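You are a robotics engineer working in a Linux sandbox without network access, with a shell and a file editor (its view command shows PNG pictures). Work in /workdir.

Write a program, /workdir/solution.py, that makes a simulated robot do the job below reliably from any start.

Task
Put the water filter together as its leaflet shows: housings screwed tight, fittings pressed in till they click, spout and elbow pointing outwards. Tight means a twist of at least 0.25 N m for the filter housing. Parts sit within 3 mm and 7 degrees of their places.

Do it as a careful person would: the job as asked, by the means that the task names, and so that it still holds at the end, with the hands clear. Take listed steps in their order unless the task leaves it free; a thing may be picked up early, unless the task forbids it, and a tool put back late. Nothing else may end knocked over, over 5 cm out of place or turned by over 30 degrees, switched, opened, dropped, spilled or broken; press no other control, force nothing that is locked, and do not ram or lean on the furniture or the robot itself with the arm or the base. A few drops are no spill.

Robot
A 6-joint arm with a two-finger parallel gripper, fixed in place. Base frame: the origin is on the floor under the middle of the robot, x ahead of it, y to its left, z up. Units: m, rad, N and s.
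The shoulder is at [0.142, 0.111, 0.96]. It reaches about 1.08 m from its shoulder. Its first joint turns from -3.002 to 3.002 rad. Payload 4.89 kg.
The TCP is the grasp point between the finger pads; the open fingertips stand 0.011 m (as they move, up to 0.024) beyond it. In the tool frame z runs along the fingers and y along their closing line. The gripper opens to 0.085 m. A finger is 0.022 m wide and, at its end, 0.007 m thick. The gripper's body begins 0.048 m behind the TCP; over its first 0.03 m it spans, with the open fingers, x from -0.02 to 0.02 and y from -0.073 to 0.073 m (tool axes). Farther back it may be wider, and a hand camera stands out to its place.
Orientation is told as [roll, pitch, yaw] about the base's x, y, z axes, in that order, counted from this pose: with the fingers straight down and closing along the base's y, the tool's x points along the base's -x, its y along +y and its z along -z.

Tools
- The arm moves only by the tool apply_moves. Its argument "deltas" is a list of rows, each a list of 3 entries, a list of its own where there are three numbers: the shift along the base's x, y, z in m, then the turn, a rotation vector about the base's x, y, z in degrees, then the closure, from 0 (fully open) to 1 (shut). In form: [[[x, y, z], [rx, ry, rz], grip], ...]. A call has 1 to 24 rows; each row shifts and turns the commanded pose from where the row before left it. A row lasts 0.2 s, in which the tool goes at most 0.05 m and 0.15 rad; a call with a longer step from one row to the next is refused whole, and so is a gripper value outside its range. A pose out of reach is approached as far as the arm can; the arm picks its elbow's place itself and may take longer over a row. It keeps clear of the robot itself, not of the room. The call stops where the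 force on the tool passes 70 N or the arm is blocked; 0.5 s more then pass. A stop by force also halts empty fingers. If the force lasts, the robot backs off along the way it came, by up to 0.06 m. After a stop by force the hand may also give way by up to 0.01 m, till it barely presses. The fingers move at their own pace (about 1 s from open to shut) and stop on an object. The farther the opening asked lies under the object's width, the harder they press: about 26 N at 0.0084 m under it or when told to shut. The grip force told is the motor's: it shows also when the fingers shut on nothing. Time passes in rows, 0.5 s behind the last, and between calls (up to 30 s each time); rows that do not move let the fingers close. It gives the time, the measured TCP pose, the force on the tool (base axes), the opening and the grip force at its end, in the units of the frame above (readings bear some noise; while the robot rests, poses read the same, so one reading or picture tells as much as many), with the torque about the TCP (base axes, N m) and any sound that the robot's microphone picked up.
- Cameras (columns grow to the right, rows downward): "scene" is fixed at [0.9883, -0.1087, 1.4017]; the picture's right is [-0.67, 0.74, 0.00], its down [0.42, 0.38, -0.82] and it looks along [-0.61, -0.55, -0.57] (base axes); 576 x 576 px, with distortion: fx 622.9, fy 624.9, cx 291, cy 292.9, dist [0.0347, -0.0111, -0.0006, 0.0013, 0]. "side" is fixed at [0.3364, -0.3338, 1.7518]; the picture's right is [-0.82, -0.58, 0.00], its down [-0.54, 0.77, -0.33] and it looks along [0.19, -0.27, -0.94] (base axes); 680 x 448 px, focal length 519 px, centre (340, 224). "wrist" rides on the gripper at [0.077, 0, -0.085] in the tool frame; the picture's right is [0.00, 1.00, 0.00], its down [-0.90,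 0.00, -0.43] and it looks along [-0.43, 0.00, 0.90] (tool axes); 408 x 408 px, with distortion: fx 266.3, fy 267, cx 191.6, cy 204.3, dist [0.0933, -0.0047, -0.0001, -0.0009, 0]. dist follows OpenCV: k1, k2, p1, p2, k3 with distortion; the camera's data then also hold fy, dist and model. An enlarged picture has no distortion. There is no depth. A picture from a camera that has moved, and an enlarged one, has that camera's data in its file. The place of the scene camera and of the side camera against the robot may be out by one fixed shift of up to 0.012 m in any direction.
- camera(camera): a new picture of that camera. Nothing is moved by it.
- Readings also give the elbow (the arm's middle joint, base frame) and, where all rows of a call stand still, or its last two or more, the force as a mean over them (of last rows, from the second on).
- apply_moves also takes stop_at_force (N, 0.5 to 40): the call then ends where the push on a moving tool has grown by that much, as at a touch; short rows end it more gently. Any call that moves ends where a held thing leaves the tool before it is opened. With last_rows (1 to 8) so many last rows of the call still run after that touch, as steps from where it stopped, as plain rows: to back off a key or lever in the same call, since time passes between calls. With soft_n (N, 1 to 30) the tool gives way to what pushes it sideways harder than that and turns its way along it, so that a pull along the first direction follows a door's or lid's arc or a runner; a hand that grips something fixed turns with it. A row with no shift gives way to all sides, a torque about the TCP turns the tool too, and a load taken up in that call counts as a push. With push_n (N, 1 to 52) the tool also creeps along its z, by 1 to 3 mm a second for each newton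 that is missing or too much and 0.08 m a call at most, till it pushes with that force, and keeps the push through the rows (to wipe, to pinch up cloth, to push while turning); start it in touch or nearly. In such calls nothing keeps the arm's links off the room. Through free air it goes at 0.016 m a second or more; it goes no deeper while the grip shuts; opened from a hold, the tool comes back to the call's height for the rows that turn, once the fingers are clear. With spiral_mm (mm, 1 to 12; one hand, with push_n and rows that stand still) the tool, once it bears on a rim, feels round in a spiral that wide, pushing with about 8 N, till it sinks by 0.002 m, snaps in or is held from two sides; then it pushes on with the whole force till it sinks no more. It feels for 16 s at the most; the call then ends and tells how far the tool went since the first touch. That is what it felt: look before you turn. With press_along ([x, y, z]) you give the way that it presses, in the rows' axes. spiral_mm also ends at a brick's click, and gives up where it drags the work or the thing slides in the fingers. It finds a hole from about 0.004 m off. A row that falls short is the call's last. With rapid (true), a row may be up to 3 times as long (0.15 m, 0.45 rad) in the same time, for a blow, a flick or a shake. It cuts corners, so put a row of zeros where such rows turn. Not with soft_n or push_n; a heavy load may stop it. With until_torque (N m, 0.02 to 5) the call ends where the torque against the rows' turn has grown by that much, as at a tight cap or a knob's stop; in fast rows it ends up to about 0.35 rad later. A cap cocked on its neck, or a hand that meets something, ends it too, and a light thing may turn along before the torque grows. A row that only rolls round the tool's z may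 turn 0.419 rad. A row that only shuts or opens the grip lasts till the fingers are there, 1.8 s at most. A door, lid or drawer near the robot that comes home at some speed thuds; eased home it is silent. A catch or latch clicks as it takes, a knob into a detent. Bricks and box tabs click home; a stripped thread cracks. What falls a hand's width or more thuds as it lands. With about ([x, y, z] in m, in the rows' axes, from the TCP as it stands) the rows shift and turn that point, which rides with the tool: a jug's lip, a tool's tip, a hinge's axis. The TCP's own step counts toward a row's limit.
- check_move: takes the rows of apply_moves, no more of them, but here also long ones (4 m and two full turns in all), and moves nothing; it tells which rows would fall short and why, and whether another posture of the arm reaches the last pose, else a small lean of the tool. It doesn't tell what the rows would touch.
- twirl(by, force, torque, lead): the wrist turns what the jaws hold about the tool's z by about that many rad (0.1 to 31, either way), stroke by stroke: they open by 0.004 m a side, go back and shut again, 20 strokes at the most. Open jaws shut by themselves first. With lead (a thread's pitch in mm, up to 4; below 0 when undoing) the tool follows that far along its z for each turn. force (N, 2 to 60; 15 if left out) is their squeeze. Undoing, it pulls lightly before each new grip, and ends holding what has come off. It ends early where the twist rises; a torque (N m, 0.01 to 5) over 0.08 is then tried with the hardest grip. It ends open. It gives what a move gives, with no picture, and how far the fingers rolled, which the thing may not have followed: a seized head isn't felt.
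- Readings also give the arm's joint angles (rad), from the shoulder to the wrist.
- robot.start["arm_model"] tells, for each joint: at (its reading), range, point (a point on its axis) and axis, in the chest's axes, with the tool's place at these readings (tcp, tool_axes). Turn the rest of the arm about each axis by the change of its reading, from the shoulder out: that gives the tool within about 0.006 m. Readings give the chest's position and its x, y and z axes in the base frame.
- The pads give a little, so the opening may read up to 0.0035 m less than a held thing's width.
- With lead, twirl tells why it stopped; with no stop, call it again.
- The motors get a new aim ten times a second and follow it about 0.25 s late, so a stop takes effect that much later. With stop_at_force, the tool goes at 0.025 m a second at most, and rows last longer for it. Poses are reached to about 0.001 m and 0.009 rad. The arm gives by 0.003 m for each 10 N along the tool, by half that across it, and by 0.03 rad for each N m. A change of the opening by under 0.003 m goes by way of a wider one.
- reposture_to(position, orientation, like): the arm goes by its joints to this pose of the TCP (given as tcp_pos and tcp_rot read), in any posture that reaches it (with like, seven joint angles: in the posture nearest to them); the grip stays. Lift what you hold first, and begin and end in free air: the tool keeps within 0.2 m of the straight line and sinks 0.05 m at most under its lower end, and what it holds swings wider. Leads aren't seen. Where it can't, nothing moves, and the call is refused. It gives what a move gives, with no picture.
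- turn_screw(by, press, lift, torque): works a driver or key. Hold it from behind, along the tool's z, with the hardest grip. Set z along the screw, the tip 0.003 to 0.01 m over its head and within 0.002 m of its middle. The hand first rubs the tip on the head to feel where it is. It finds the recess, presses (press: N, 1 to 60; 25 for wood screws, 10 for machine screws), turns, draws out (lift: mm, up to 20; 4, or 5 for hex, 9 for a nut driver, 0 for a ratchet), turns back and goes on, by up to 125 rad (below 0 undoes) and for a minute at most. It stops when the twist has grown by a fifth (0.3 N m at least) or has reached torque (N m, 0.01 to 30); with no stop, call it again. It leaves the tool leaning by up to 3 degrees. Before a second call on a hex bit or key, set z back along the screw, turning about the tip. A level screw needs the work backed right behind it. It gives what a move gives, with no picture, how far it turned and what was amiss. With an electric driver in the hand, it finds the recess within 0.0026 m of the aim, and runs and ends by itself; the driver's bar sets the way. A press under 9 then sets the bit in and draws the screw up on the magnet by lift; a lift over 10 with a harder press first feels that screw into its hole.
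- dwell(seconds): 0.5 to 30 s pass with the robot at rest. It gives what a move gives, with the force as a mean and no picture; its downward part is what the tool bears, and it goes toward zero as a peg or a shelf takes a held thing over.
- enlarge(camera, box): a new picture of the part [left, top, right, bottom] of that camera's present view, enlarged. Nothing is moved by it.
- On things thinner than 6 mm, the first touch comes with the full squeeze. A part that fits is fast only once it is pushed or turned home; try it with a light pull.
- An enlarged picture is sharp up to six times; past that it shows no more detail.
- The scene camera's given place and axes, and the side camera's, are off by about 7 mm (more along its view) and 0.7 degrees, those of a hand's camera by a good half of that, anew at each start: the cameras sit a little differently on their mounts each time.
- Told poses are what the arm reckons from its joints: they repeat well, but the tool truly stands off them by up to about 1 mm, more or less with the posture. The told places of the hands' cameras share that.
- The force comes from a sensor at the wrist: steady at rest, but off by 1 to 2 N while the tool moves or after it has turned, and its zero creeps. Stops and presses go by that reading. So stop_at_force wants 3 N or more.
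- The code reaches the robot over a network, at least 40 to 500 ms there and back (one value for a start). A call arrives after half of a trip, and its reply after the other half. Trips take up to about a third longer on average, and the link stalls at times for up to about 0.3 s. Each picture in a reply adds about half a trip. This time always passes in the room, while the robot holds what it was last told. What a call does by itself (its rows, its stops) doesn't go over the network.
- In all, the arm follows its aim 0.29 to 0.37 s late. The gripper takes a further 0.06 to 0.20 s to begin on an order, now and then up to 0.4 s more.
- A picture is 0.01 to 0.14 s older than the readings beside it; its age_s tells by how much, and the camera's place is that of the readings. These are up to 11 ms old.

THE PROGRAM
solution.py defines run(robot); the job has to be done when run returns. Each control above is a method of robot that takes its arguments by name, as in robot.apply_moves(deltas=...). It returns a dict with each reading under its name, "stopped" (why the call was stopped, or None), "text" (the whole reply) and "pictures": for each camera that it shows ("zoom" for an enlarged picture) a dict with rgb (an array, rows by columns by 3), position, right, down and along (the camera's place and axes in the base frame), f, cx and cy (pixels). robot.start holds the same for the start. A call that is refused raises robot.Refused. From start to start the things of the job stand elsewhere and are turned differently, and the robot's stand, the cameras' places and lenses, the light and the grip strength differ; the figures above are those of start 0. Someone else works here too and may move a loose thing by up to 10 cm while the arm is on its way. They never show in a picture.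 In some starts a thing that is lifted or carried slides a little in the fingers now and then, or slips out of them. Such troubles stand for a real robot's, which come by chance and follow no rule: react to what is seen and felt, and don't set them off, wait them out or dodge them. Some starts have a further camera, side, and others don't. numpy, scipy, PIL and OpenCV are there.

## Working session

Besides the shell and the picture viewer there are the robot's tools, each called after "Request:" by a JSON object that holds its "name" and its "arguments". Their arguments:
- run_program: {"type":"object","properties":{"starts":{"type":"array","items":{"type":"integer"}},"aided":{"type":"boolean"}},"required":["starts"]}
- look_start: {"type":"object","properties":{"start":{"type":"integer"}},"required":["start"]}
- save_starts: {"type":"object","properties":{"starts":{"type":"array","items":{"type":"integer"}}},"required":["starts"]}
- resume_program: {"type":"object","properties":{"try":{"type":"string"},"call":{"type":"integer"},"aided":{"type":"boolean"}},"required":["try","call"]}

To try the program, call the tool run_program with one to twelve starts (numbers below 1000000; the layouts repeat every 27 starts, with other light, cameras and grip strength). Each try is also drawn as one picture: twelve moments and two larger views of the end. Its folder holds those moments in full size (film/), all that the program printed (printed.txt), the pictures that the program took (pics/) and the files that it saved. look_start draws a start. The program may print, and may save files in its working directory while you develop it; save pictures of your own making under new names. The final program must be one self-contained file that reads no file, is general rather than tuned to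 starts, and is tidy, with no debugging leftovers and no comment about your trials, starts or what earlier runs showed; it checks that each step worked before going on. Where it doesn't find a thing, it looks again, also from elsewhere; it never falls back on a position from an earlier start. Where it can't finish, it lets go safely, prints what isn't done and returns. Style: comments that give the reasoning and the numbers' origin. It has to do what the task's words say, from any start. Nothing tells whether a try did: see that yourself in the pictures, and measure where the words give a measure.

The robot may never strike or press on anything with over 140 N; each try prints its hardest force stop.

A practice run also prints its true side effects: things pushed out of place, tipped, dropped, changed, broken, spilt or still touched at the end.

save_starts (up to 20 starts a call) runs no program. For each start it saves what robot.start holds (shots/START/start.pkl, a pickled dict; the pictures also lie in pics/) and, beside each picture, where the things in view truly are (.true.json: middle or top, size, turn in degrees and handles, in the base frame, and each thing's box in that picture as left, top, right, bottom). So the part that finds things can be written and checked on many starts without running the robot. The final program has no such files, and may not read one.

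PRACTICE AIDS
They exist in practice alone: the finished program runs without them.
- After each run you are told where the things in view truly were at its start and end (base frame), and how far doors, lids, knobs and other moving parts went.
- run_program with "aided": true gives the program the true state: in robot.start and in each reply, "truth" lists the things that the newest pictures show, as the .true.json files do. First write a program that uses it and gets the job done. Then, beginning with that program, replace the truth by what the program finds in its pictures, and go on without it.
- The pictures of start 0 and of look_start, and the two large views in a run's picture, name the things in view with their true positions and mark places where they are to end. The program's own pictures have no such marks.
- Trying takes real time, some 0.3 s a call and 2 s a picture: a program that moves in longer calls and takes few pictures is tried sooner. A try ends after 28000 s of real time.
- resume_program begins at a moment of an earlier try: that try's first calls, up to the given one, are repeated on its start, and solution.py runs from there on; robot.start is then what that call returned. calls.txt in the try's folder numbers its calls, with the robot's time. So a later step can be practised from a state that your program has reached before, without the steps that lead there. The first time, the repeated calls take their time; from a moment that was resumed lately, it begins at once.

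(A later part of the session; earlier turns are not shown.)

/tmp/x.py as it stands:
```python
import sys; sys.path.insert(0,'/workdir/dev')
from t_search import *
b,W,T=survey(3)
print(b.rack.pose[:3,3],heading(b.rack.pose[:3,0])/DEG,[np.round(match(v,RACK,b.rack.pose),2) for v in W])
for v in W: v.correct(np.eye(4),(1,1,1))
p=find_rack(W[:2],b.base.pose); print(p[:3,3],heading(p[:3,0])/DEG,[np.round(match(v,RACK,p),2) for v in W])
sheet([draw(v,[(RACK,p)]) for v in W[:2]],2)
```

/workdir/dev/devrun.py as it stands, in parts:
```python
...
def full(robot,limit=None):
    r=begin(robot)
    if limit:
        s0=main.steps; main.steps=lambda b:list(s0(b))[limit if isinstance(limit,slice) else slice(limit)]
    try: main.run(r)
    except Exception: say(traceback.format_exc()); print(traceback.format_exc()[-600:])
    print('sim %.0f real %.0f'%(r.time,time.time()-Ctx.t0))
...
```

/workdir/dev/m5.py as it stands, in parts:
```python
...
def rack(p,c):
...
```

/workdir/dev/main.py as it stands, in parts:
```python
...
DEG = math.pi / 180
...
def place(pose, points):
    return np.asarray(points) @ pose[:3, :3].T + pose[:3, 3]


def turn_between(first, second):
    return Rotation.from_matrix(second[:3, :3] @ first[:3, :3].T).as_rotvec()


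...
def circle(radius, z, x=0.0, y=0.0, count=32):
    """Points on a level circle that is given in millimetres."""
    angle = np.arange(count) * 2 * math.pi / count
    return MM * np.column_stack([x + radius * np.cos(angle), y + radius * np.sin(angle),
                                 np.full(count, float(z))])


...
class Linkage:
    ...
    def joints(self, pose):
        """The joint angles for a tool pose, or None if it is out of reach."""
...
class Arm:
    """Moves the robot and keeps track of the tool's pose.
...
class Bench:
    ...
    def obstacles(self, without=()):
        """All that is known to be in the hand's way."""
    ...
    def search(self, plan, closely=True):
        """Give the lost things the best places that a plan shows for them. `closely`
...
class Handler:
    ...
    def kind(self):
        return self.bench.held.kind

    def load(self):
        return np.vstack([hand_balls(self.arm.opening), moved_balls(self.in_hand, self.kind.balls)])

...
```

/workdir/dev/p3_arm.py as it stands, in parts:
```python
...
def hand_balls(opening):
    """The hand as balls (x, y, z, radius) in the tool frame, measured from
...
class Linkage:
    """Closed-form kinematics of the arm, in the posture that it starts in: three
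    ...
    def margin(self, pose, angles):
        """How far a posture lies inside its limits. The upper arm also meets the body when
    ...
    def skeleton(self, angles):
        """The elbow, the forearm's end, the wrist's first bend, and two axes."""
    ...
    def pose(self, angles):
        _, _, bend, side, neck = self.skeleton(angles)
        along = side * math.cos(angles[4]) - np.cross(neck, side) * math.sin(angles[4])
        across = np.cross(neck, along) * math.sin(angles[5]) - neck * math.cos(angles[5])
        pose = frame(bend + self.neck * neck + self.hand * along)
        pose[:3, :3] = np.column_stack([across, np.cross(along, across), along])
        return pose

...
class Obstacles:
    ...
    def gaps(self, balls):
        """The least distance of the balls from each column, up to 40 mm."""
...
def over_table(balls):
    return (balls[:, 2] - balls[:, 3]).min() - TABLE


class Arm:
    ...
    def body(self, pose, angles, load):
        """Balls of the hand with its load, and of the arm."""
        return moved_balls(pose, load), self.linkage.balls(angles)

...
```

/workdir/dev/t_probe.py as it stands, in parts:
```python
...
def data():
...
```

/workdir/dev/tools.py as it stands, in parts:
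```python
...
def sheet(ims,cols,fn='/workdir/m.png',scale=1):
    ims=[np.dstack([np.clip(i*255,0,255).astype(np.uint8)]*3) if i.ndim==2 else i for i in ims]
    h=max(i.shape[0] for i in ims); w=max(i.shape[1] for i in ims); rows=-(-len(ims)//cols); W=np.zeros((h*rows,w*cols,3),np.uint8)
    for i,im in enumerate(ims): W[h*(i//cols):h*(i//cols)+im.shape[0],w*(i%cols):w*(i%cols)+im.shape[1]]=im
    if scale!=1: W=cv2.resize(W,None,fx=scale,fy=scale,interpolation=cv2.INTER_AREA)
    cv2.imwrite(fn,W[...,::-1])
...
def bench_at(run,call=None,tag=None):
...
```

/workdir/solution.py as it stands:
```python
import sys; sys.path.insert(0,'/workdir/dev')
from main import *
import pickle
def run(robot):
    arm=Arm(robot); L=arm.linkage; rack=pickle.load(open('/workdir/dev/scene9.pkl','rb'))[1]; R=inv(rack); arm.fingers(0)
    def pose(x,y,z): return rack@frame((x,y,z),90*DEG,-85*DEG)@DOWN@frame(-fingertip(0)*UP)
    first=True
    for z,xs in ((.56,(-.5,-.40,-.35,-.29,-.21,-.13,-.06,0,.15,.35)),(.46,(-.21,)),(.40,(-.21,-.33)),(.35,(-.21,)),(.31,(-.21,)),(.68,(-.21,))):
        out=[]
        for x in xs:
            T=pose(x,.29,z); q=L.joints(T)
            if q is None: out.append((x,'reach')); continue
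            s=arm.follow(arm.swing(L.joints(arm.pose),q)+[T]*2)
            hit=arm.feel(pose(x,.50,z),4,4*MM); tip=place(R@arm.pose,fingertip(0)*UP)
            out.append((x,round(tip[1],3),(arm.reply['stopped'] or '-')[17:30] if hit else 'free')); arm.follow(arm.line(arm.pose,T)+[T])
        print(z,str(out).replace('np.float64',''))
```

```bash
cd /workdir/dev; cat tools.py t_why.py t_calls.py t_pics.py lg.sh rec.py; ls /workdir/runs; sh lg.sh 016_start3 60 140; python3 t_calls.py 016_start3 92 102
```

```text
import sys,pickle,json,time; sys.path.insert(0,'/workdir/dev')
from main import *
from rec import load
RACKS={0:(.396,-.487,180),1:(.382,.498,270),3:(.444,-.442,180),4:(.385,.501,270),5:(.394,.442,270),6:(.447,-.438,180),7:(.389,-.444,180),8:(.406,.458,268),9:(.374,-.229,225),10:(.448,-.489,180),11:(.498,-.44,180),12:(.394,.469,270),13:(.397,.507,270),14:(.455,-.505,180),15:(.488,.45,270),16:(.392,.504,270)}
def views_of(run,mount=np.eye(4),gains=(1,1,1)):
    out=[]; opening=.085
    for name,k,r in load(f'/workdir/runs/{run}/replies.pkl'):
        if 'opening' in r: opening=round(r['opening'],3)
        if name=='enlarge' and k['camera']=='wrist':
            v=View(r['pictures']['zoom'],mount,gains); v.tool=v.told@inv(CAMERA); v.hand=[(s,v.tool) for s in hand_solids(opening)]; v.truth=r.get('truth'); out.append(v)
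    return out
def sheet(ims,cols,fn='/workdir/m.png',scale=1):
    ims=[np.dstack([np.clip(i*255,0,255).astype(np.uint8)]*3) if i.ndim==2 else i for i in ims]
    h=max(i.shape[0] for i in ims); w=max(i.shape[1] for i in ims); rows=-(-len(ims)//cols); W=np.zeros((h*rows,w*cols,3),np.uint8)
    for i,im in enumerate(ims): W[h*(i//cols):h*(i//cols)+im.shape[0],w*(i%cols):w*(i%cols)+im.shape[1]]=im
    if scale!=1: W=cv2.resize(W,None,fx=scale,fy=scale,interpolation=cv2.INTER_AREA)
    cv2.imwrite(fn,W[...,::-1])
def draw(v,items,scale=1,others=(),crop=None):
    im=cv2.resize(v.rgb,None,fx=scale,fy=scale,interpolation=cv2.INTER_CUBIC)
    for kind,pose in items:
        for u in (v.project(outline(v,kind,pose,others)[0])+.5)*scale-.5:
            cv2.circle(im,(int(u[0]*16),int(u[1]*16)),10,(255,0,255),-1,cv2.LINE_AA,4)
    return im
class Replay:
    """feeds recorded replies; raises StopIteration at the end"""
    class Refused(Exception): pass
    def __init__(s,run):
        s.log=load(f'/workdir/runs/{run}/replies.pkl'); s.start=s.log[0][2]; s.i=1
    def __getattr__(s,name):
        def call(**k):
            s.last=(name,k)
            if s.i>=len(s.log): raise StopIteration(name,k)
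            n,kk,r=s.log[s.i]; s.i+=1
            assert n==name,(s.i,n,name)
            return r
        return call
KINDS={k.name:k for k in list(CARTRIDGES.values())+[SEAL,BUNG,METER,STOPPER,VALVE,ELBOW,SPOUT,BASE]}
KINDS.update({'housing seal':SEAL,'cartridge bung':BUNG,'filter housing':HOUSING})
STARTS=(0,1,2,3,5,6,8,9,10,11,14,15)
def calibrated(n):
    mount,g,base=pickle.load(open('/workdir/dev/cal010.pkl','rb'))[n]
    V=views_of(f'010_start{n}',mount,g)
    T=load(f'/workdir/runs/010_start{n}/replies.pkl')[0][2]['truth']
    return V,base,T
def zooms(V,c):
    return [v for v in V if v.f>400 and norm(v.project(np.array(c))-v.size/2)<60]
def bench_at(run,call=None,tag=None):
    S=[s for s in load(f'/workdir/runs/{run}/states.pkl') if (call is None or s['n']<=call) and (tag is None or s['tag']==tag)][-1]
    with open(f'/workdir/runs/{run}/replies.pkl','rb') as f: first=pickle.load(f)[2]
    class R: start=first
    b=Bench(Arm(R())); b.surveyed=True; al=[b.base,b.rack,b.rods]+b.things
    for t,p,m in zip(al,S['poses'],S['mounted']): t.pose,t.mounted=p,m
    b.arm.linkage.lamp=place(b.rack.pose,LAMP_AT)
    if S['held'] is not None: b.held=al[S['held']]
    b.arm.mount,b.arm.gains,b.arm.pose=S['mount'],S['gains'],S['pose']; b.arm.reply=dict(first,opening=S['opening']); b.S=S
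    return b
def view_at(run,call,cache={}):
    if run not in cache: cache[run]=(load(f'/workdir/runs/{run}/replies.pkl'),load(f'/workdir/runs/{run}/states.pkl'))
    L,SS=cache[run]; S=[s for s in SS if s['n']==call and s['tag']=='picture'][0]
    v=View(L[call][2]['pictures']['zoom'],S['mount'],S['gains']); v.hand=[(s,S['pose']) for s in hand_solids(S['opening'])]; v.S=S; v.truth=L[call][2].get('truth')
    return v
from t_plan import *
def why(P,t,poses,most,head,play=.0035):
    kind=t.kind; b=P.bench; ob=P.obstacles; L=least_lean(kind,poses,most); res={}
    fam={}
    for h,l in zip(holds(kind),L):
        if np.isfinite(l): fam.setdefault(h.family,[]).append(h)
    for f,hs in fam.items():
        h=min(hs,key=lambda h:h.cost); c=res.setdefault(f[:3],Counter())
        for p in poses:
            tool=p@h.tool; a=P.arm.linkage.allowed(tool)
            if a is None: c['reach']+=1; continue
            if P.arm.linkage.allowed(shifted(tool,head*UP)) is None: c['head']+=1; continue
            hand,arm=P.arm.body(tool,a,sweep(h.grip.width,play))
            if over_table(hand)<FLOOR_GAP-1e-4: c['table']+=1; continue
            if over_table(arm)<0: c['armtable']+=1; continue
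            hand[:,2]+=SIDE_GAP-FLOOR_GAP+1e-4
            g1,g2=ob.gaps(hand),ob.gaps(arm); g=np.minimum(g1,g2); i=np.argmin(g)
            if g[i]<SIDE_GAP: c[('arm-' if g2[i]<g1[i] else '')+(ob.owners[i].kind.name.split()[-1] if ob.owners[i] else 'furn')]+=1; continue
            c['OK' if passes(kind,p,h,play) else 'itself']+=1
    out={}
    for f,c in res.items(): out.setdefault((f[:2],'OK' if 'OK' in c else '/'.join(sorted(c))),[]).append(f[2])
    return '; '.join('%d,%d %s %s'%(*k[0],k[1],sorted(v) if len(v)<3 else '%d..%d'%(min(v),max(v))) for k,v in sorted(out.items()))
if __name__=='__main__':
    b=bench_at(sys.argv[1],int(sys.argv[2])); kind,seat=list(steps(b))[sum(t.mounted for t in b.things)]
    for t in b.loose():
        if t.kind is kind:
            P=Planner(b,t); print('dist %.3f'%norm((t.centre-P.arm.linkage.shoulder)[:2]),'tilt %.1f'%(tilt(t.pose)/DEG),'rack',np.round(place(inv(b.rack.pose),t.centre)*1e3,1))
            print(' pick',why(P,t,likenesses(kind,t.pose),62*DEG,.03))
    print(' put',why(P,t,seat.poses(kind),78*DEG,seat.stations[0]))
from tools import *
L=load(f'/workdir/runs/{sys.argv[1]}/replies.pkl')
for i in range(int(sys.argv[2]),min(len(L),int(sys.argv[3])+1)):
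    n,k,r=L[i]
    if n=='enlarge': continue
    print(i,n,len(k.get('deltas',[])),{a:b for a,b in k.items() if a!='deltas'},r.get('tcp_pos'),np.round(np.delete(r.get('joint angles'),2),2),'F',r.get('ft_force'),r.get('opening'),(r.get('stopped') or '')[:60],r.get('heard',''))
"""t_pics.py run call call ... : the pictures with believed outlines"""
from tools import *
run=sys.argv[1]; ims=[]
for c in sys.argv[2:]:
    plain=c.endswith('p'); c=int(c.rstrip('p'))
    calls=[s['n'] for s in load(f'/workdir/runs/{run}/states.pkl') if s['tag']=='picture']; c=min(calls,key=lambda n:abs(n-c))
    v=view_at(run,c); S=v.S; kinds=[BASE,RACK,RODS]+LOOSE; items=[]
    for i,(k,p) in enumerate(zip(kinds,S['poses'])):
        if i==S['held']: p=S['pose']@S['in_hand']
        if p is not None and not plain: items.append((k,p))
    im=draw(v,items); im=cv2.resize(im,(440,440),interpolation=cv2.INTER_AREA); cv2.putText(im,'%d %s'%(c,S['caller']),(4,14),0,.5,(0,255,0)); ims.append(im)
sheet(ims,3)
# usage: lg.sh run from to
awk -v a=$2 -v b=$3 '$1>=a && $1<=b' /workdir/runs/$1/log.txt | grep -v "INIT" | cut -c1-165 | sed 's/filter //; s/cartridge/cart/g; s/  */ /g'
"""dev only: record every call and reply."""
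import pickle, time, numpy as np
class Recorder:
    def __init__(s, robot):
        s._r=robot; s.start=robot.start; s.Refused=robot.Refused; s.f=open('replies.pkl','wb'); s.n=0; s.time=0; s.truth=robot.start.get('truth')
        pickle.dump(('start',{},robot.start),s.f); s.f.flush(); s.t0=time.time()
    def __getattr__(s,name):
        fn=getattr(s._r,name)
        def call(**k):
            s.n+=1; r=fn(**k); s.time=r.get('time',s.time); s.truth=r.get('truth') or s.truth
            pickle.dump((name,k,r),s.f); s.f.flush()
            return r
        return call
def load(fn):
    out=[]
    with open(fn,'rb') as f:
        while True:
            try: out.append(pickle.load(f))
            except (EOFError,pickle.UnpicklingError): return out
010_start0
010_start1
010_start10
010_start11
010_start14
010_start15
010_start2
010_start3
010_start5
010_start6
010_start8
010_start9
012_start14
012_start2
012_start3
012_start5
013_start0
013_start1
013_start2
013_start6
014_start0
014_start1
014_start2
014_start6
015_start0
015_start1
016_start1
016_start14
016_start3
016_start9
017_start9
018_start9
019_start9
 61 91 search; lost: []
 61 91 mount [-5.0 2.4 2.0]
 66 105 study inlet elbow True best 0.76 moved[0.6 0.2 -0.0]err[0.7 -0.5 0.4] tilt 90/90
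 66 105 take inlet elbow cost 1.8 44,0,-90,0 lean 0,0 play 0.006 -> ('rack', '[118.5 249.8 9.4]')
 74 122 hover [0.0 -0.7] open 40.0/40.0 settle [0.2 -0.4 -0.0] [0.1 -0.0 -0.3] score 0.41 err[1.1 -1.6 0.4] tilt 90/90
 77 130 watch best 0.76 slid [0.0 0.3 -1.1] [1.0 -0.3 -0.5] open 40.0 err[1.9 -0.7 -0.3] tilt 91/90
 79 134 press 4.0 left [-0.7 -0.1 -1.1] F [0.2 -0.3 0.3] []
 85 148 study inlet elbow True best 0.76 moved[-0.6 0.0 -0.0]err[0.9 -1.0 0.5] tilt 90/90
 85 148 take inlet elbow cost 2.7 1,90,-60,0 lean 30,60 play 0.006 -> ('rack', '[0.0 0.0 6.8]')
 93 162 hover [-0.1 -0.3] open 35.7/35.5 settle [-0.7 -0.1 0.0] [0.1 0.0 -0.4] score 0.78 err[0.3 -0.3 0.5] tilt 90/90
 97 172 watch best 0.80 slid [1.9 -2.4 0.3] [-0.4 -0.2 -1.4] open 35.7 err[2.1 -1.8 0.3] tilt 0/0
 98 172 sight [0.7 -1.4]
 99 174 TROUBLE in line_up it met something over its seat
 108 199 base best 0.65 [-0.1 0.2] -0.0 err[0.4 -0.3 0.0] tilt 0/0
 113 211 study inlet elbow True best 0.63 moved[0.2 -1.1 -0.0]err[1.1 -0.1 0.5] tilt 90/90
 113 211 take inlet elbow cost 2.7 1,90,-60,0 lean 30,60 play 0.006 -> ('rack', '[0.0 0.0 6.8]')
 121 226 hover [-0.2 -0.2] open 35.7/35.5 settle [-0.0 0.3 0.0] [0.1 0.0 -0.5] score 0.77 err[0.6 -0.1 0.5] tilt 90/90
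 125 236 watch best 0.77 slid [2.0 -2.4 0.5] [-0.6 -0.3 -1.6] open 35.7 err[2.0 -2.2 0.3] tilt 1/0
 126 236 sight [0.8 -1.1]
 127 238 TROUBLE in line_up it met something over its seat
 136 263 base best 0.67 [-0.1 -0.1] 0.1 err[0.3 -0.4 0.0] tilt 0/0
92 apply_moves 1 {} [0.3481, -0.7237, 0.767] [-1.29  1.27  0.47  1.26  1.81 -0.44] F [-0.3, 0.0, 0.8] 0.0357  
94 apply_moves 4 {} [0.3479, -0.7236, 0.7851] [-1.29  1.25  0.45  1.24  1.81 -0.44] F [0.0, 0.0, -0.7] 0.0357  
95 apply_moves 24 {} [0.4295, -0.4278, 0.9806] [-1.13  0.28  2.42  3.74  1.5  -0.04] F [-2.3, 0.6, 2.1] 0.0357  
96 apply_moves 8 {} [0.4296, -0.4279, 0.8189] [-1.13  0.84  2.38  4.26  1.51 -0.04] F [-2.1, 0.7, 2.3] 0.0357  
99 apply_moves 6 {'stop_at_force': 6} [0.4293, -0.4281, 0.8119] [-1.14  0.86  2.38  4.28  1.48 -0.06] F [0.1, -0.4, -0.1] 0.0357  
100 apply_moves 24 {} [0.3326, -0.6875, 0.9836] [-1.3   1.07  0.31  0.89  1.8  -0.46] F [2.2, -0.6, -3.2] 0.0357  
101 apply_moves 7 {} [0.3479, -0.7244, 0.8033] [-1.3   1.27  0.36  1.15  1.8  -0.45] F [2.0, -0.9, -2.4] 0.0357  
102 apply_moves 21 {'stop_at_force': 5} [0.348, -0.725, 0.7668] [-1.29  1.3   0.4   1.21  1.8  -0.45] F [0.0, 0.5, 2.7] 0.0357  
```

```bash
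cd /workdir/dev; cat > /tmp/a.py <<'E'
from tools import *
L=load('/workdir/runs/016_start3/replies.pkl')
for i in (96,99): print(i,L[i][2]['text'][:900]); 
print(np.round(np.array([np.r_[r[0],r[1]] for r in L[99][1]['deltas']]),4))
b=bench_at('016_start3',99); lk=b.arm.linkage
q=np.delete(L[99][2]['joint angles'],2); tool=lk.pose(q)
hand,arm=b.arm.body(tool,q,hand_balls(.036))
print('hand over table',over_table(hand),'arm',over_table(arm))
i=np.argsort(hand[:,2]-hand[:,3])[:5]; print(hand_balls(.036)[i],hand[i])
ob=b.obstacles(); print([(o and o.kind.name,round(float(g),4)) for o,g in zip(ob.owners,ob.gaps(hand)) if g<.03])
print([(o and o.kind.name,round(float(g),4)) for o,g in zip(ob.owners,ob.gaps(arm)) if g<.03])
print(np.round(arm,3)); print(lk.skeleton(q)); print(b.rack.pose)
E
python3 /tmp/a.py 2>&1 || PYTHONPATH=/workdir/dev python3 /tmp/a.py; ls /workdir/runs/016_start3 /workdir/runs/016_start3/film
```

```text
Traceback (most recent call last):
  File "/tmp/a.py", line 1, in <module>
    from tools import *
ModuleNotFoundError: No module named 'tools'
/workdir/runs/016_start3:
calls.txt
film
film.png
log.txt
pics
printed.txt
replies.pkl
solution.py
states.pkl

/workdir/runs/016_start3/film:
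00_0s.png
01_22s.png
02_45s.png
03_80s.png
04_96s.png
05_117s.png
06_132s.png
07_160s.png
08_191s.png
09_234s.png
10_277s.png
11_327s.pngTraceback (most recent call last):
  File "/tmp/a.py", line 1, in <module>
    from tools import *
  File "/workdir/dev/tools.py", line 2, in <module>
    from main import *
  File "/workdir/dev/main.py", line 18, in <module>
    import cv2
ModuleNotFoundError: No module named 'cv2'
```

```bash
cd /workdir/dev; echo $PYTHONPATH; cp /tmp/a.py x.py; python3 x.py
```

```text
96 time: 172.1
tcp_pos: [0.4296, -0.4279, 0.8189]
tcp_rot: [-0.009, -1.047, -1.042]
ft_force: [-2.1, 0.7, 2.3]
mean force: [-2.02, 0.53, 2.43]
ft_torque: [0.19, 0.02, 0.29]
opening: 0.0357
finger_force: 26.0
joint angles: [-1.127, 0.838, 0.0, 2.379, 4.264, 1.506, -0.042]
elbow: [0.202, -0.2821, 1.2441]
joints allow a turn about the tool's z of: [2.967, -2.967]
chest position: [0.0001, 0.0, 0.9599]
chest axes: [[1.0, 0.0, 0.0], [0.0, 1.0, 0.0], [0.0, 0.0, 1.0]]
99 time: 174.3
tcp_pos: [0.4293, -0.4281, 0.8119]
tcp_rot: [-0.009, -1.047, -1.023]
ft_force: [0.1, -0.4, -0.1]
ft_torque: [0.03, 0.01, 0.03]
opening: 0.0357
finger_force: 26.5
joint angles: [-1.14, 0.86, 0.0, 2.377, 4.281, 1.478, -0.059]
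elbow: [0.2009, -0.29, 1.237]
out of reach, approached as far as the arm can: row 3 (row 3: the arm would meet the robot's body; short by 0.003 m and 0.0 rad)
joints allow a turn about the tool's z of: [2.967, -2.967]
chest position: [0.0001, 0.0, 0.9599]
chest axes: [[1.0, 0.0, 0.0], [0.0, 1.0, 0.0], [0.0, 0.0, 1.0]]
[[-0.0004  0.     -0.0035  0.0755  0.0778  0.3864]
 [-0.0004  0.     -0.0035  0.0755  0.0778  0.3864]
 [-0.0004  0.     -0.0035  0.0755  0.0778  0.3864]
 [-0.0004  0.     -0.0035  0.0755  0.0778  0.3864]
 [-0.      0.      0.      0.      0.     -0.    ]
 [ 0.      0.      0.      0.      0.      0.    ]]
hand over table 0.030909181696941346 arm 0.04451616054221208
[[ 8.73629575e-02  1.10000000e-02 -8.05778132e-02  6.00000000e-03]
 [ 8.73629575e-02 -6.73555740e-19 -8.05778132e-02  6.00000000e-03]
 [ 8.73629575e-02 -1.10000000e-02 -8.05778132e-02  6.00000000e-03]
 [ 9.20881799e-02  1.10000000e-02 -9.05112050e-02  6.00000000e-03]
 [ 9.20881799e-02 -6.73555740e-19 -9.05112050e-02  6.00000000e-03]] [[ 0.38002349 -0.32553253  0.77690918  0.006     ]
 [ 0.37059233 -0.33119387  0.77695829  0.006     ]
 [ 0.36116116 -0.3368552   0.7770074   0.006     ]
 [ 0.37438372 -0.31612963  0.77779141  0.006     ]
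 [ 0.36495255 -0.32179096  0.77784052  0.006     ]]
[]
[]
[[ 0.195 -0.293  1.237  0.052]
 [ 0.193 -0.288  1.188  0.052]
 [ 0.191 -0.284  1.14   0.052]
 [ 0.189 -0.28   1.091  0.052]
 [ 0.187 -0.276  1.042  0.052]
 [ 0.185 -0.271  0.993  0.052]
 [ 0.183 -0.267  0.944  0.052]
 [ 0.181 -0.263  0.896  0.052]
 [ 0.179 -0.259  0.847  0.052]
 [ 0.165 -0.265  0.847  0.052]
 [ 0.199 -0.249  0.847  0.052]
 [ 0.233 -0.234  0.847  0.052]
 [ 0.267 -0.218  0.847  0.052]
 [ 0.301 -0.203  0.847  0.052]
 [ 0.298 -0.197  0.837  0.052]
 [ 0.306 -0.214  0.869  0.052]
 [ 0.314 -0.231  0.901  0.052]
 [ 0.322 -0.248  0.933  0.052]]
(array([ 0.19460245, -0.29266054,  1.23719071]), array([ 0.17900487, -0.25872214,  0.84688923]), array([ 0.30075002, -0.20276987,  0.84688923]), array([0.9086335, 0.4175945, 0.       ]), array([ 0.20995257, -0.45683057,  0.8644222 ]))
[[-9.99999954e-01  3.02137648e-04 -2.53222613e-10  4.45451562e-01]
 [-3.02137648e-04 -9.99999954e-01 -1.40958272e-10 -4.39949699e-01]
 [-2.53265190e-10 -1.40881758e-10  1.00000000e+00  7.40000005e-01]
 [ 0.00000000e+00  0.00000000e+00  0.00000000e+00  1.00000000e+00]]
```

```bash
cd /workdir/dev; cat t_probe.py t_probe2.py t_probe3.py; cat /workdir/runs/017_start9/solution.py | head -50; ls /workdir/runs/017_start9 /workdir/runs/018_start9 /workdir/runs/015_start0; cat /workdir/runs/015_start0/solution.py
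```

```text
from tools import *
import re
def data():
    good,bad=[],[]
    for n in (0,1):
        for qs,t in pickle.load(open(f'/workdir/runs/015_start{n}/probe.pkl','rb')):
            if t.startswith('every'): good+=list(qs[8:]); continue
            if 'body' not in t: continue
            m=re.search(r'\(row (\d+)',t); k=int(m.group(1))
            rows=[int(x) for x in re.search(r'row ([\d, ]+)\(',t).group(1).replace(',',' ').split()]
            short=float(re.search(r'short by ([\d.]+) m',t).group(1))
            bad.append((qs[k-1],qs[k-2],k,rows,short)); good+=list(qs[8:k-1])
    return np.array(good),bad
if __name__=='__main__':
    good,bad=data(); L=Linkage(pickle.load(open('/workdir/shots/0/start.pkl','rb')))
    print(len(good),len(bad),Counter(b[2] for b in bad))
    print(bad[0][2:],bad[1][2:])
    n=0
    for q,p,k,rows,short in sorted(bad,key=lambda b:b[0][0]):
        T=L.pose(q); al=L.allowed(T) is not None
        if al:
            j,e,bend,side,neck=L.skeleton(q); n+=1
            print(np.round(q[:5],2),k,'short',short,'tcp',np.round(T[:3,3],2),'end',np.round(e,2),'bend',np.round(bend,2))
    print(n)
from t_probe import *
good,bad=data(); L=Linkage(pickle.load(open('/workdir/shots/0/start.pkl','rb')))
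B=np.array([b[0] for b in bad]); B=B[B[:,4]<2.55]; G=good[good[:,4]<2.55]
W,H=900,700; im=np.full((H,W,3),255,np.uint8)
px=lambda q:(int(W/2+q[0]*200),int(H/2+100-q[1]*300))
for q in G: cv2.circle(im,px(q),1,(0,160,0),-1)
for q in B: cv2.circle(im,px(q),3,(255,0,0),-1)
for x in (-2,-1,0,1,2): cv2.line(im,(int(W/2+x*200),0),(int(W/2+x*200),H),(180,180,180))
for y in (-.5,0,.5,1): cv2.line(im,(0,int(H/2+100-y*300)),(W,int(H/2+100-y*300)),(180,180,180))
sheet([im],1)
for q in sorted(B,key=lambda q:q[0]):
    if q[1]>0 : 
        j,e,bend,side,neck=L.skeleton(q); print(np.round(q,2),'tcp',np.round(L.pose(q)[:3,3],2),'end',np.round(e,2),'bend',np.round(bend,2), 'wrist', np.round(bend+L.neck*neck,2))
print('q4 bad min', np.sort([b[0][4] for b in bad if b[0][4]>2.3])[:8])
from t_probe import *
good,bad=data(); L=Linkage(pickle.load(open('/workdir/shots/0/start.pkl','rb')))
for name,Q in (('good',good),('bad',[b[0] for b in bad])):
    R=[]
    for q in Q:
        j,e,bend,side,neck=L.skeleton(q); r=norm((e-L.shoulder)[:2])
        if r<.29 and e[2]<.97 and abs(q[0])<1.8: R.append((round(r,3),round(e[2],2),round(q[0],2),round(q[2],2)))
    print(name,len(R),sorted(R)[:24])
print(np.sort(good[:,2])[-10:]); print(L.limits)
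import sys; sys.path.insert(0,'/workdir/dev')
from rec import load
import numpy as np
def run(robot):
    L=load('/workdir/runs/016_start9/replies.pkl'); rows=L[21][1]['deltas']
    def go(rs,tag):
        r=robot.apply_moves(deltas=rs); print(tag,r['time'],r['tcp_pos'],r['tcp_rot'][2],r['chest position'],r['ft_force'],r['stopped']); return r['stopped']
    done=[]
    for i in range(0,14,2):
        if go(rows[i:i+2],i): break
        done+=rows[i:i+2]
    back=[[[-x for x in a],[-x for x in b],g] for a,b,g in done[::-1]]
    if not go(back,'back'): go(rows,'again')
/workdir/runs/015_start0:
calls.txt
film
film.png
pics
printed.txt
probe.pkl
solution.py

/workdir/runs/017_start9:
calls.txt
film
film.png
pics
printed.txt
solution.py

/workdir/runs/018_start9:
calls.txt
film
film.png
ims.pkl
pics
printed.txt
solution.py
import sys; sys.path.insert(0,'/workdir/dev')
from main import *
import pickle,re,time
def run(robot):
    arm=Arm(robot); L=arm.linkage; rng=np.random.default_rng(int(abs(robot.start['tcp_pos'][0])*1e4)); out=[]; t0=time.time()
    while len(out)<900 and time.time()-t0<330:
        a=rng.uniform(-2.0,2.0); r=rng.uniform(.3,.62); z=rng.uniform(.75,1.2); lean=rng.choice([rng.uniform(0,40),rng.uniform(30,80)])*DEG
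        T=frame((.06+r*math.cos(a),r*math.sin(a),z),rng.uniform(-3.14,3.14),lean)@frame(yaw=rng.uniform(-3.14,3.14))@DOWN
        q=L.joints(T)
        if q is None or abs(q[5])>2.9 or not .35<q[4]<2.8 or abs(q[0])>2.15: continue
        q0=L.joints(arm.pose); mid=q.copy(); mid[:3]=(np.clip(q[0],-1.6,1.6),.3,1.5); mid[3]=mid[1]+mid[2]-(q[1]+q[2]-q[3])
        qs=list(np.linspace(q0,mid,9))[1:]+list(np.linspace(mid,q,7))[1:]
        rows=[]; p=arm.pose
        for x in qs:
            P=L.pose(x); rows.append([(P[:3,3]-p[:3,3]).tolist(),(turn_between(p,P)/DEG).tolist(),0.0]); p=P
        try: t=robot.check_move(deltas=rows)['text']
        except robot.Refused as e: t='REFUSED '+str(e)
        out.append((np.array(qs),t))
    pickle.dump(out,open('probe.pkl','wb')); print(len(out))
```

View /workdir/runs/016_start3/film/08_191s.png

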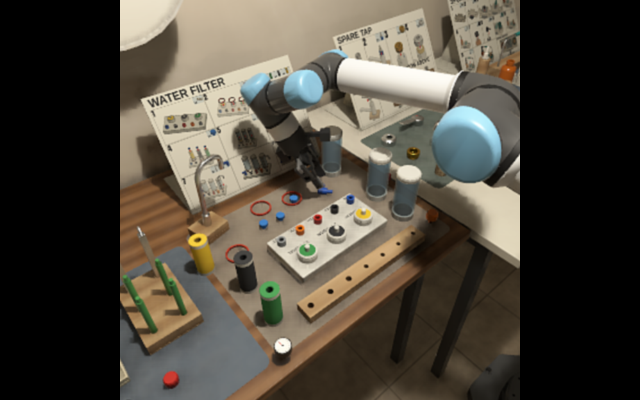

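```bash
cd /workdir; cat > solution.py <<'E'
import sys; sys.path.insert(0,'/workdir/dev')
from main import *
import pickle,re,time
def run(robot):
    arm=Arm(robot); L=arm.linkage; rng=np.random.default_rng(int(abs(robot.start['tcp_pos'][1])*1e4)); out=[]; t0=time.time()
    while len(out)<900 and time.time()-t0<280:
        q=np.array([rng.uniform(-1.8,1.9),rng.uniform(-.3,1.3),rng.uniform(1.9,2.6),0,rng.uniform(.5,2.4),0])
        q[3]=q[1]+q[2]-rng.uniform(-1.3,1.3)
        T=L.pose(q); j,e,bend,side,neck=L.skeleton(q)
        if T[2,2]>-.2 or T[2,3]<.74 or T[2,3]>1.2 or e[2]<.78 or min(norm(x[:2]) for x in (e,bend,bend+L.neck*neck,T[:3,3]))>.42: continue
        qq=L.joints(T)
        if qq is None or np.abs(qq-q).max()>1e-3: continue
        q0=L.joints(arm.pose); mid=q.copy(); mid[:3]=(np.clip(q[0],-1.6,1.6),max(.3,q[1]),1.5); mid[3]=mid[1]+mid[2]-(q[1]+q[2]-q[3])
        qs=list(np.linspace(q0,mid,9))[1:]+list(np.linspace(mid,q,15))[1:]
        rows=[]; p=arm.pose
        for x in qs:
            P=L.pose(x); rows.append([(P[:3,3]-p[:3,3]).tolist(),(turn_between(p,P)/DEG).tolist(),0.0]); p=P
        try: t=robot.check_move(deltas=rows)['text']
        except robot.Refused as e: t='REFUSED '+str(e)
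        out.append((np.array(qs),t))
    pickle.dump(out,open('probe.pkl','wb')); print(len(out))
E
```

```text
(no output)
```

Request:
{"name": "run_program", "arguments": {"starts": [0,1]}}

```text
start 0: the program ran to its end; ended at 300 s after 900 calls; force stops 0; side effects: none; picture: runs/020_start0/film.png
truly, at the start (base frame, m): filter base middle [0.462, -0.661, 0.771], turned 1.0 degrees; housing seal middle [0.439, -0.829, 0.743], turned -57.0 degrees; sediment cartridge middle [0.626, -0.461, 0.789], turned -9.0 degrees; cartridge bung middle [0.538, -0.524, 0.749], turned 61.0 degrees; housing seal middle [0.35, -0.812, 0.743], turned -27.0 degrees; carbon cartridge middle [0.674, -0.726, 0.789], turned 112.0 degrees; cartridge bung middle [0.485, -0.821, 0.749], turned 136.0 degrees; housing seal middle [0.216, -0.825, 0.743], turned -139.0 degrees; mineral cartridge middle [0.733, -0.547, 0.789], turned -125.0 degrees; cartridge bung middle [0.297, -0.646, 0.749], turned -169.0 degrees; filter housing middle [0.135, -0.508, 0.809], turned -10.0 degrees; filter housing middle [0.204, -0.644, 0.809], turned 75.0 degrees; filter housing middle [0.226, -0.728, 0.809], turned -9.0 degrees; inlet elbow middle [0.639, -0.595, 0.749], turned -80.0 degrees; pressure meter middle [0.264, -0.56, 0.76], turned -112.0 degrees; flush stopper middle [0.287, -0.812, 0.756], turned 102.0 degrees
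truly, at the end (base frame, m): filter base middle [0.462, -0.661, 0.771], turned 1.0 degrees; housing seal middle [0.439, -0.829, 0.743], turned -57.0 degrees; sediment cartridge middle [0.626, -0.461, 0.789], turned -9.0 degrees; cartridge bung middle [0.538, -0.524, 0.749], turned 61.0 degrees; housing seal middle [0.35, -0.812, 0.743], turned -27.0 degrees; carbon cartridge middle [0.674, -0.726, 0.789], turned 112.0 degrees; cartridge bung middle [0.485, -0.821, 0.749], turned 136.0 degrees; housing seal middle [0.216, -0.825, 0.743], turned -139.0 degrees; mineral cartridge middle [0.733, -0.547, 0.789], turned -125.0 degrees; cartridge bung middle [0.297, -0.646, 0.749], turned -169.0 degrees; filter housing middle [0.135, -0.508, 0.809], turned -10.0 degrees; filter housing middle [0.204, -0.644, 0.809], turned 75.0 degrees; filter housing middle [0.226, -0.728, 0.809], turned -9.0 degrees; inlet elbow middle [0.639, -0.595, 0.749], turned -80.0 degrees; pressure meter middle [0.264, -0.56, 0.76], turned -112.0 degrees; flush stopper middle [0.287, -0.812, 0.756], turned 102.0 degrees
900

start 1: the program ran to its end; ended at 367 s after 737 calls; force stops 0; side effects: none; picture: runs/020_start1/film.png
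truly, at the start (base frame, m): filter base middle [0.559, 0.507, 0.771], turned -88.0 degrees; housing seal middle [0.691, 0.583, 0.743], turned 170.0 degrees; sediment cartridge middle [0.523, 0.686, 0.789], turned 107.0 degrees; cartridge bung middle [0.55, 0.755, 0.749], turned -71.0 degrees; housing seal middle [0.701, 0.493, 0.743], turned 93.0 degrees; carbon cartridge middle [0.601, 0.698, 0.789], turned -174.0 degrees; cartridge bung middle [0.36, 0.742, 0.749], turned 150.0 degrees; housing seal middle [0.722, 0.338, 0.743], turned 175.0 degrees; mineral cartridge middle [0.426, 0.744, 0.789], turned 175.0 degrees; cartridge bung middle [0.677, 0.421, 0.749], turned -85.0 degrees; filter housing middle [0.476, 0.283, 0.809], turned -66.0 degrees; filter housing middle [0.38, 0.253, 0.809], turned -97.0 degrees; filter housing middle [0.623, 0.298, 0.809], turned -113.0 degrees; inlet elbow middle [0.34, 0.592, 0.749], turned 121.0 degrees; pressure meter middle [0.451, 0.356, 0.76], turned 15.0 degrees; flush stopper middle [0.334, 0.41, 0.756], turned 116.0 degrees
truly, at the end (base frame, m): filter base middle [0.559, 0.507, 0.771], turned -88.0 degrees; housing seal middle [0.691, 0.583, 0.743], turned 170.0 degrees; sediment cartridge middle [0.523, 0.686, 0.789], turned 107.0 degrees; cartridge bung middle [0.55, 0.755, 0.749], turned -71.0 degrees; housing seal middle [0.701, 0.493, 0.743], turned 93.0 degrees; carbon cartridge middle [0.601, 0.698, 0.789], turned -174.0 degrees; cartridge bung middle [0.36, 0.742, 0.749], turned 150.0 degrees; housing seal middle [0.722, 0.338, 0.743], turned 175.0 degrees; mineral cartridge middle [0.426, 0.744, 0.789], turned 175.0 degrees; cartridge bung middle [0.677, 0.421, 0.749], turned -85.0 degrees;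 filter housing middle [0.476, 0.283, 0.809], turned -66.0 degrees; filter housing middle [0.38, 0.253, 0.809], turned -97.0 degrees; filter housing middle [0.623, 0.298, 0.809], turned -113.0 degrees; inlet elbow middle [0.34, 0.592, 0.749], turned 121.0 degrees; pressure meter middle [0.451, 0.356, 0.76], turned 15.0 degrees; flush stopper middle [0.334, 0.41, 0.756], turned 116.0 degrees
737
```

```bash
cd /workdir/dev; cat > t_probe4.py <<'E'
from tools import *
import re
L=Linkage(pickle.load(open('/workdir/shots/0/start.pkl','rb')))
good,bad=[],[]; c=Counter()
for n in (0,1):
    for qs,t in pickle.load(open(f'/workdir/runs/020_start{n}/probe.pkl','rb')):
        if t.startswith('every'): good+=list(qs[8:]); c['ok']+=1; continue
        m=re.search(r'\(row (\d+): ([^;]*)',t)
        if not m: c[t[:30]]+=1; continue
        c[m.group(2)]+=1
        if 'body' not in m.group(2): continue
        k=int(m.group(1))
        if k>9: bad.append(qs[k-1]); good+=list(qs[8:k-1])
print(c)
good=np.array(good); bad=np.array(bad)
def pts(q):
    j,e,bend,side,neck=L.skeleton(q); return np.array([j,e,bend,bend+L.neck*neck,L.pose(q)[:3,3]])
if __name__=='__main__':
    al=lambda q:L.margin(L.pose(q),q)>=0
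    B=[q for q in bad if al(q)]; G=[q for q in good if al(q)]
    print(len(bad),len(B),len(G))
    ims=[]
    for which in (1,2,3):
        im=np.full((700,420,3),255,np.uint8)
        px=lambda p:(int(330-p[0]*700),int(350-p[1]*700))[::1]
        for q in G:
            p=pts(q)[which]
            if p[2]<1.0: cv2.circle(im,px(p),1,(0,160,0),-1)
        for q in B: cv2.circle(im,px(pts(q)[which]),2,(255,0,0),-1)
        for r in (.1,.2,.3,.4): cv2.circle(im,px((0,0)),int(r*700),(180,180,180))
        ims.append(im)
    sheet(ims,3)
    for q in sorted(B,key=lambda q:q[0])[::max(1,len(B)//40)]: print(np.round(q[:5],2),np.round(pts(q)[1:4],2).tolist())
E
python3 t_probe4.py
```

```text
Counter({'ok': 1551, "the arm would meet the robot's body": 81, 'joint 4 at its end (1 is at the shoulder)': 5})
81 29 21967
[-1.74  0.93  2.39  4.41  1.55] [[0.02, -0.27, 0.83], [0.15, -0.29, 0.83], [0.14, -0.34, 0.92]]
[-1.74  1.05  2.36  4.29  0.5 ] [[0.02, -0.26, 0.79], [0.15, -0.28, 0.79], [0.14, -0.34, 0.87]]
[-1.69  0.94  2.42  4.27  1.62] [[0.03, -0.26, 0.83], [0.16, -0.27, 0.83], [0.15, -0.33, 0.91]]
[-1.54  0.3   2.34  1.73  1.86] [[0.07, -0.31, 1.02], [0.2, -0.31, 1.02], [0.21, -0.37, 0.94]]
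[-1.48  0.96  2.42  4.51  1.15] [[0.08, -0.26, 0.82], [0.22, -0.24, 0.82], [0.22, -0.29, 0.91]]
[-1.4   0.94  2.39  4.17  0.98] [[0.1, -0.26, 0.83], [0.24, -0.24, 0.83], [0.25, -0.31, 0.9]]
[-1.28  0.91  2.38  4.05  1.92] [[0.14, -0.27, 0.83], [0.27, -0.23, 0.83], [0.29, -0.3, 0.9]]
[-1.24  0.91  2.37  4.12  1.52] [[0.15, -0.27, 0.83], [0.28, -0.22, 0.83], [0.3, -0.29, 0.91]]
[-1.22  1.01  2.31  4.45  0.82] [[0.16, -0.27, 0.8], [0.29, -0.23, 0.8], [0.3, -0.27, 0.89]]
[-1.21  0.47  2.29  1.58  2.37] [[0.18, -0.32, 0.98], [0.3, -0.27, 0.98], [0.32, -0.3, 0.88]]
[-1.19  0.87  2.43  3.98  0.98] [[0.16, -0.24, 0.85], [0.28, -0.19, 0.85], [0.31, -0.27, 0.91]]
[-1.16  0.09  2.41  1.25  1.71] [[0.17, -0.25, 1.07], [0.29, -0.2, 1.07], [0.31, -0.23, 0.98]]
[-1.13 -0.17  2.34  1.13  1.31] [[0.17, -0.23, 1.16], [0.29, -0.17, 1.16], [0.31, -0.22, 1.07]]
[-1.03  0.92  2.41  4.02  0.57] [[0.2, -0.23, 0.83], [0.31, -0.16, 0.83], [0.35, -0.22, 0.9]]
[-0.95  0.34  2.41  1.65  2.27] [[0.23, -0.24, 1.0], [0.34, -0.16, 1.0], [0.37, -0.2, 0.91]]
[-0.87  0.08  2.4   1.24  1.77] [[0.24, -0.21, 1.08], [0.34, -0.12, 1.08], [0.36, -0.15, 0.98]]
[-0.72 -0.3   2.38  1.23  1.34] [[0.22, -0.14, 1.17], [0.31, -0.04, 1.17], [0.36, -0.08, 1.1]]
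[-0.7   0.16  2.45  1.41  1.71] [[0.26, -0.17, 1.04], [0.35, -0.07, 1.04], [0.38, -0.09, 0.95]]
[-0.47 -0.22  2.25  0.87  1.78] [[0.29, -0.12, 1.2], [0.35, 0.0, 1.2], [0.39, -0.02, 1.11]]
[-0.43 -0.07  2.34  1.03  1.83] [[0.31, -0.11, 1.13], [0.36, 0.01, 1.13], [0.39, -0.0, 1.04]]
[-0.36 -0.16  2.38  0.93  1.11] [[0.29, -0.09, 1.14], [0.34, 0.04, 1.14], [0.36, 0.03, 1.05]]
[0.52 0.48 2.37 1.7  1.73] [[0.33, 0.15, 0.96], [0.26, 0.27, 0.96], [0.3, 0.29, 0.87]]
[ 0.63 -0.07  2.34  1.02  1.95] [[0.28, 0.16, 1.13], [0.2, 0.27, 1.13], [0.22, 0.29, 1.04]]
[0.76 0.7  2.26 1.68 2.23] [[0.31, 0.24, 0.9], [0.22, 0.34, 0.9], [0.24, 0.36, 0.8]]
[1.14 0.35 2.42 1.47 2.04] [[0.18, 0.26, 0.99], [0.06, 0.32, 0.99], [0.07, 0.34, 0.9]]
[ 1.17 -0.09  2.38  1.09  1.59] [[0.16, 0.24, 1.12], [0.04, 0.29, 1.12], [0.05, 0.32, 1.03]]
[1.23 0.64 2.39 1.8  2.05] [[0.16, 0.28, 0.91], [0.03, 0.32, 0.91], [0.04, 0.35, 0.82]]
[1.75 0.46 2.3  1.57 1.57] [[0.0, 0.33, 0.98], [-0.13, 0.31, 0.98], [-0.14, 0.34, 0.88]]
[1.77 0.49 2.29 1.68 1.39] [[-0.01, 0.33, 0.97], [-0.14, 0.31, 0.97], [-0.15, 0.35, 0.88]]
```

View /workdir/m.png

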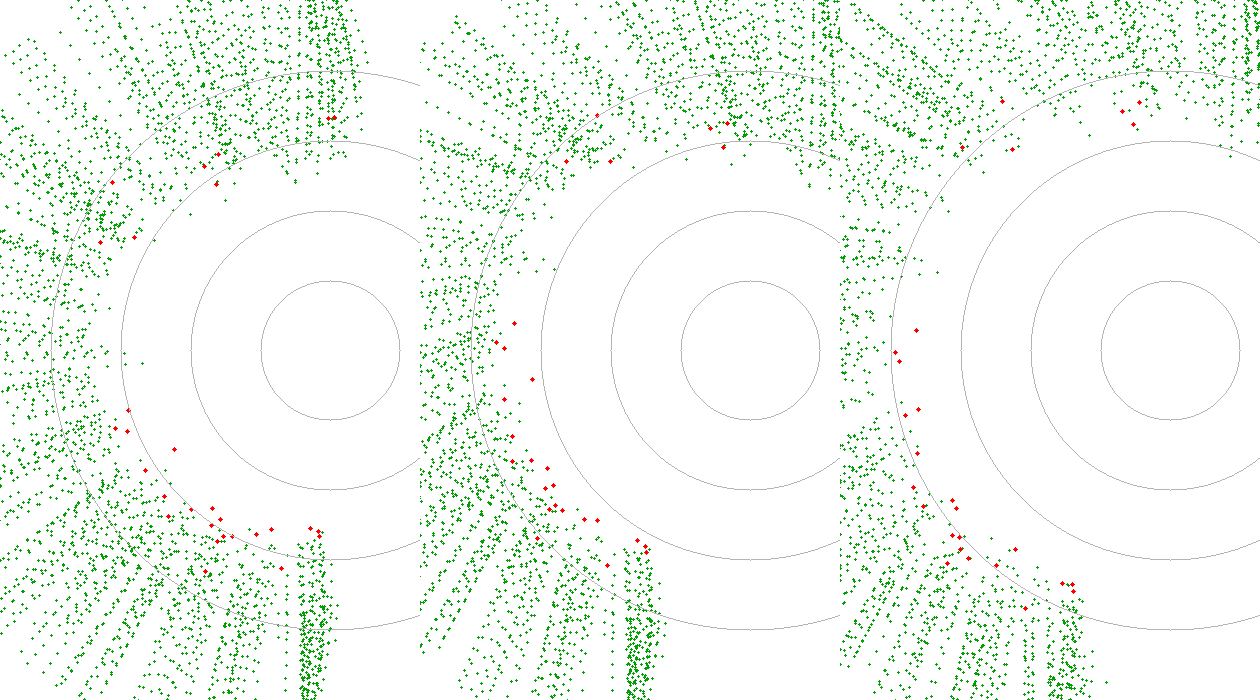

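```bash
cd /workdir/dev; cat > x.py <<'E'
from t_probe4 import *
import t_probe
g2,b2=t_probe.data(); b2=np.array([b[0] for b in b2 if b[2]>8])
al=lambda q:L.margin(L.pose(q),q)>=0
B=[q for q in list(bad)+list(b2) if al(q)]
print(L.shoulder)
for q in B:
    P=pts(q); r=norm((P-L.shoulder)[:,:2],axis=1); T=L.pose(q); cam=place(T@CAMERA,(0,0,0))
    print(np.round(q[:5],2),'end r %.3f z %.2f | tcp r %.3f z %.2f'%(r[1],P[1,2],r[4],P[4,2]))
E
python3 x.py | sort -k9 | head -60
```

```text
[0.06   0.     0.9602]
[ 1.17 -0.09  2.38  1.09  1.59] end r 0.258 z 1.12 | tcp r 0.146 z 0.95
[-1.74  1.05  2.36  4.29  0.5 ] end r 0.263 z 0.79 | tcp r 0.542 z 0.79
[ 0.63 -0.07  2.34  1.02  1.95] end r 0.271 z 1.13 | tcp r 0.099 z 0.97
Counter({'ok': 1551, "the arm would meet the robot's body": 81, 'joint 4 at its end (1 is at the shoulder)': 5})
[-1.22  1.01  2.31  4.45  0.82] end r 0.292 z 0.80 | tcp r 0.578 z 0.81
[-1.48  0.96  2.42  4.51  1.15] end r 0.257 z 0.82 | tcp r 0.551 z 0.82
[-1.28  0.91  2.38  4.05  1.92] end r 0.278 z 0.83 | tcp r 0.510 z 0.74
[-1.69  0.94  2.42  4.27  1.62] end r 0.257 z 0.83 | tcp r 0.523 z 0.76
[-1.03  0.92  2.41  4.02  0.57] end r 0.266 z 0.83 | tcp r 0.544 z 0.80
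[-1.24  0.91  2.37  4.12  1.52] end r 0.281 z 0.83 | tcp r 0.548 z 0.75
[-1.74  0.93  2.39  4.41  1.55] end r 0.270 z 0.83 | tcp r 0.549 z 0.80
[-1.4   0.94  2.39  4.17  0.98] end r 0.268 z 0.83 | tcp r 0.554 z 0.76
[-1.19  0.87  2.43  3.98  0.98] end r 0.261 z 0.85 | tcp r 0.537 z 0.75
[0.76 0.7  2.26 1.68 2.23] end r 0.346 z 0.90 | tcp r 0.192 z 0.75
[1.23 0.64 2.39 1.8  2.05] end r 0.296 z 0.91 | tcp r 0.127 z 0.75
[0.52 0.48 2.37 1.7  1.73] end r 0.309 z 0.96 | tcp r 0.162 z 0.77
[1.77 0.49 2.29 1.68 1.39] end r 0.338 z 0.97 | tcp r 0.247 z 0.77
[1.75 0.46 2.3  1.57 1.57] end r 0.336 z 0.98 | tcp r 0.200 z 0.79
[-1.21  0.47  2.29  1.58  2.37] end r 0.338 z 0.98 | tcp r 0.223 z 0.82
[1.14 0.35 2.42 1.47 2.04] end r 0.287 z 0.99 | tcp r 0.109 z 0.84
[-0.95  0.34  2.41  1.65  2.27] end r 0.293 z 1.00 | tcp r 0.175 z 0.83
[-1.54  0.3   2.34  1.73  1.86] end r 0.313 z 1.02 | tcp r 0.201 z 0.80
[-0.7   0.16  2.45  1.41  1.71] end r 0.267 z 1.04 | tcp r 0.129 z 0.86
[-1.16  0.09  2.41  1.25  1.71] end r 0.274 z 1.07 | tcp r 0.127 z 0.90
[-0.87  0.08  2.4   1.24  1.77] end r 0.274 z 1.08 | tcp r 0.119 z 0.90
[-0.43 -0.07  2.34  1.03  1.83] end r 0.271 z 1.13 | tcp r 0.109 z 0.96
[-0.36 -0.16  2.38  0.93  1.11] end r 0.244 z 1.14 | tcp r 0.250 z 0.99
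[-1.13 -0.17  2.34  1.13  1.31] end r 0.251 z 1.16 | tcp r 0.222 z 0.95
[-0.72 -0.3   2.38  1.23  1.34] end r 0.216 z 1.17 | tcp r 0.215 z 0.94
[-0.47 -0.22  2.25  0.87  1.78] end r 0.258 z 1.20 | tcp r 0.116 z 1.01
```

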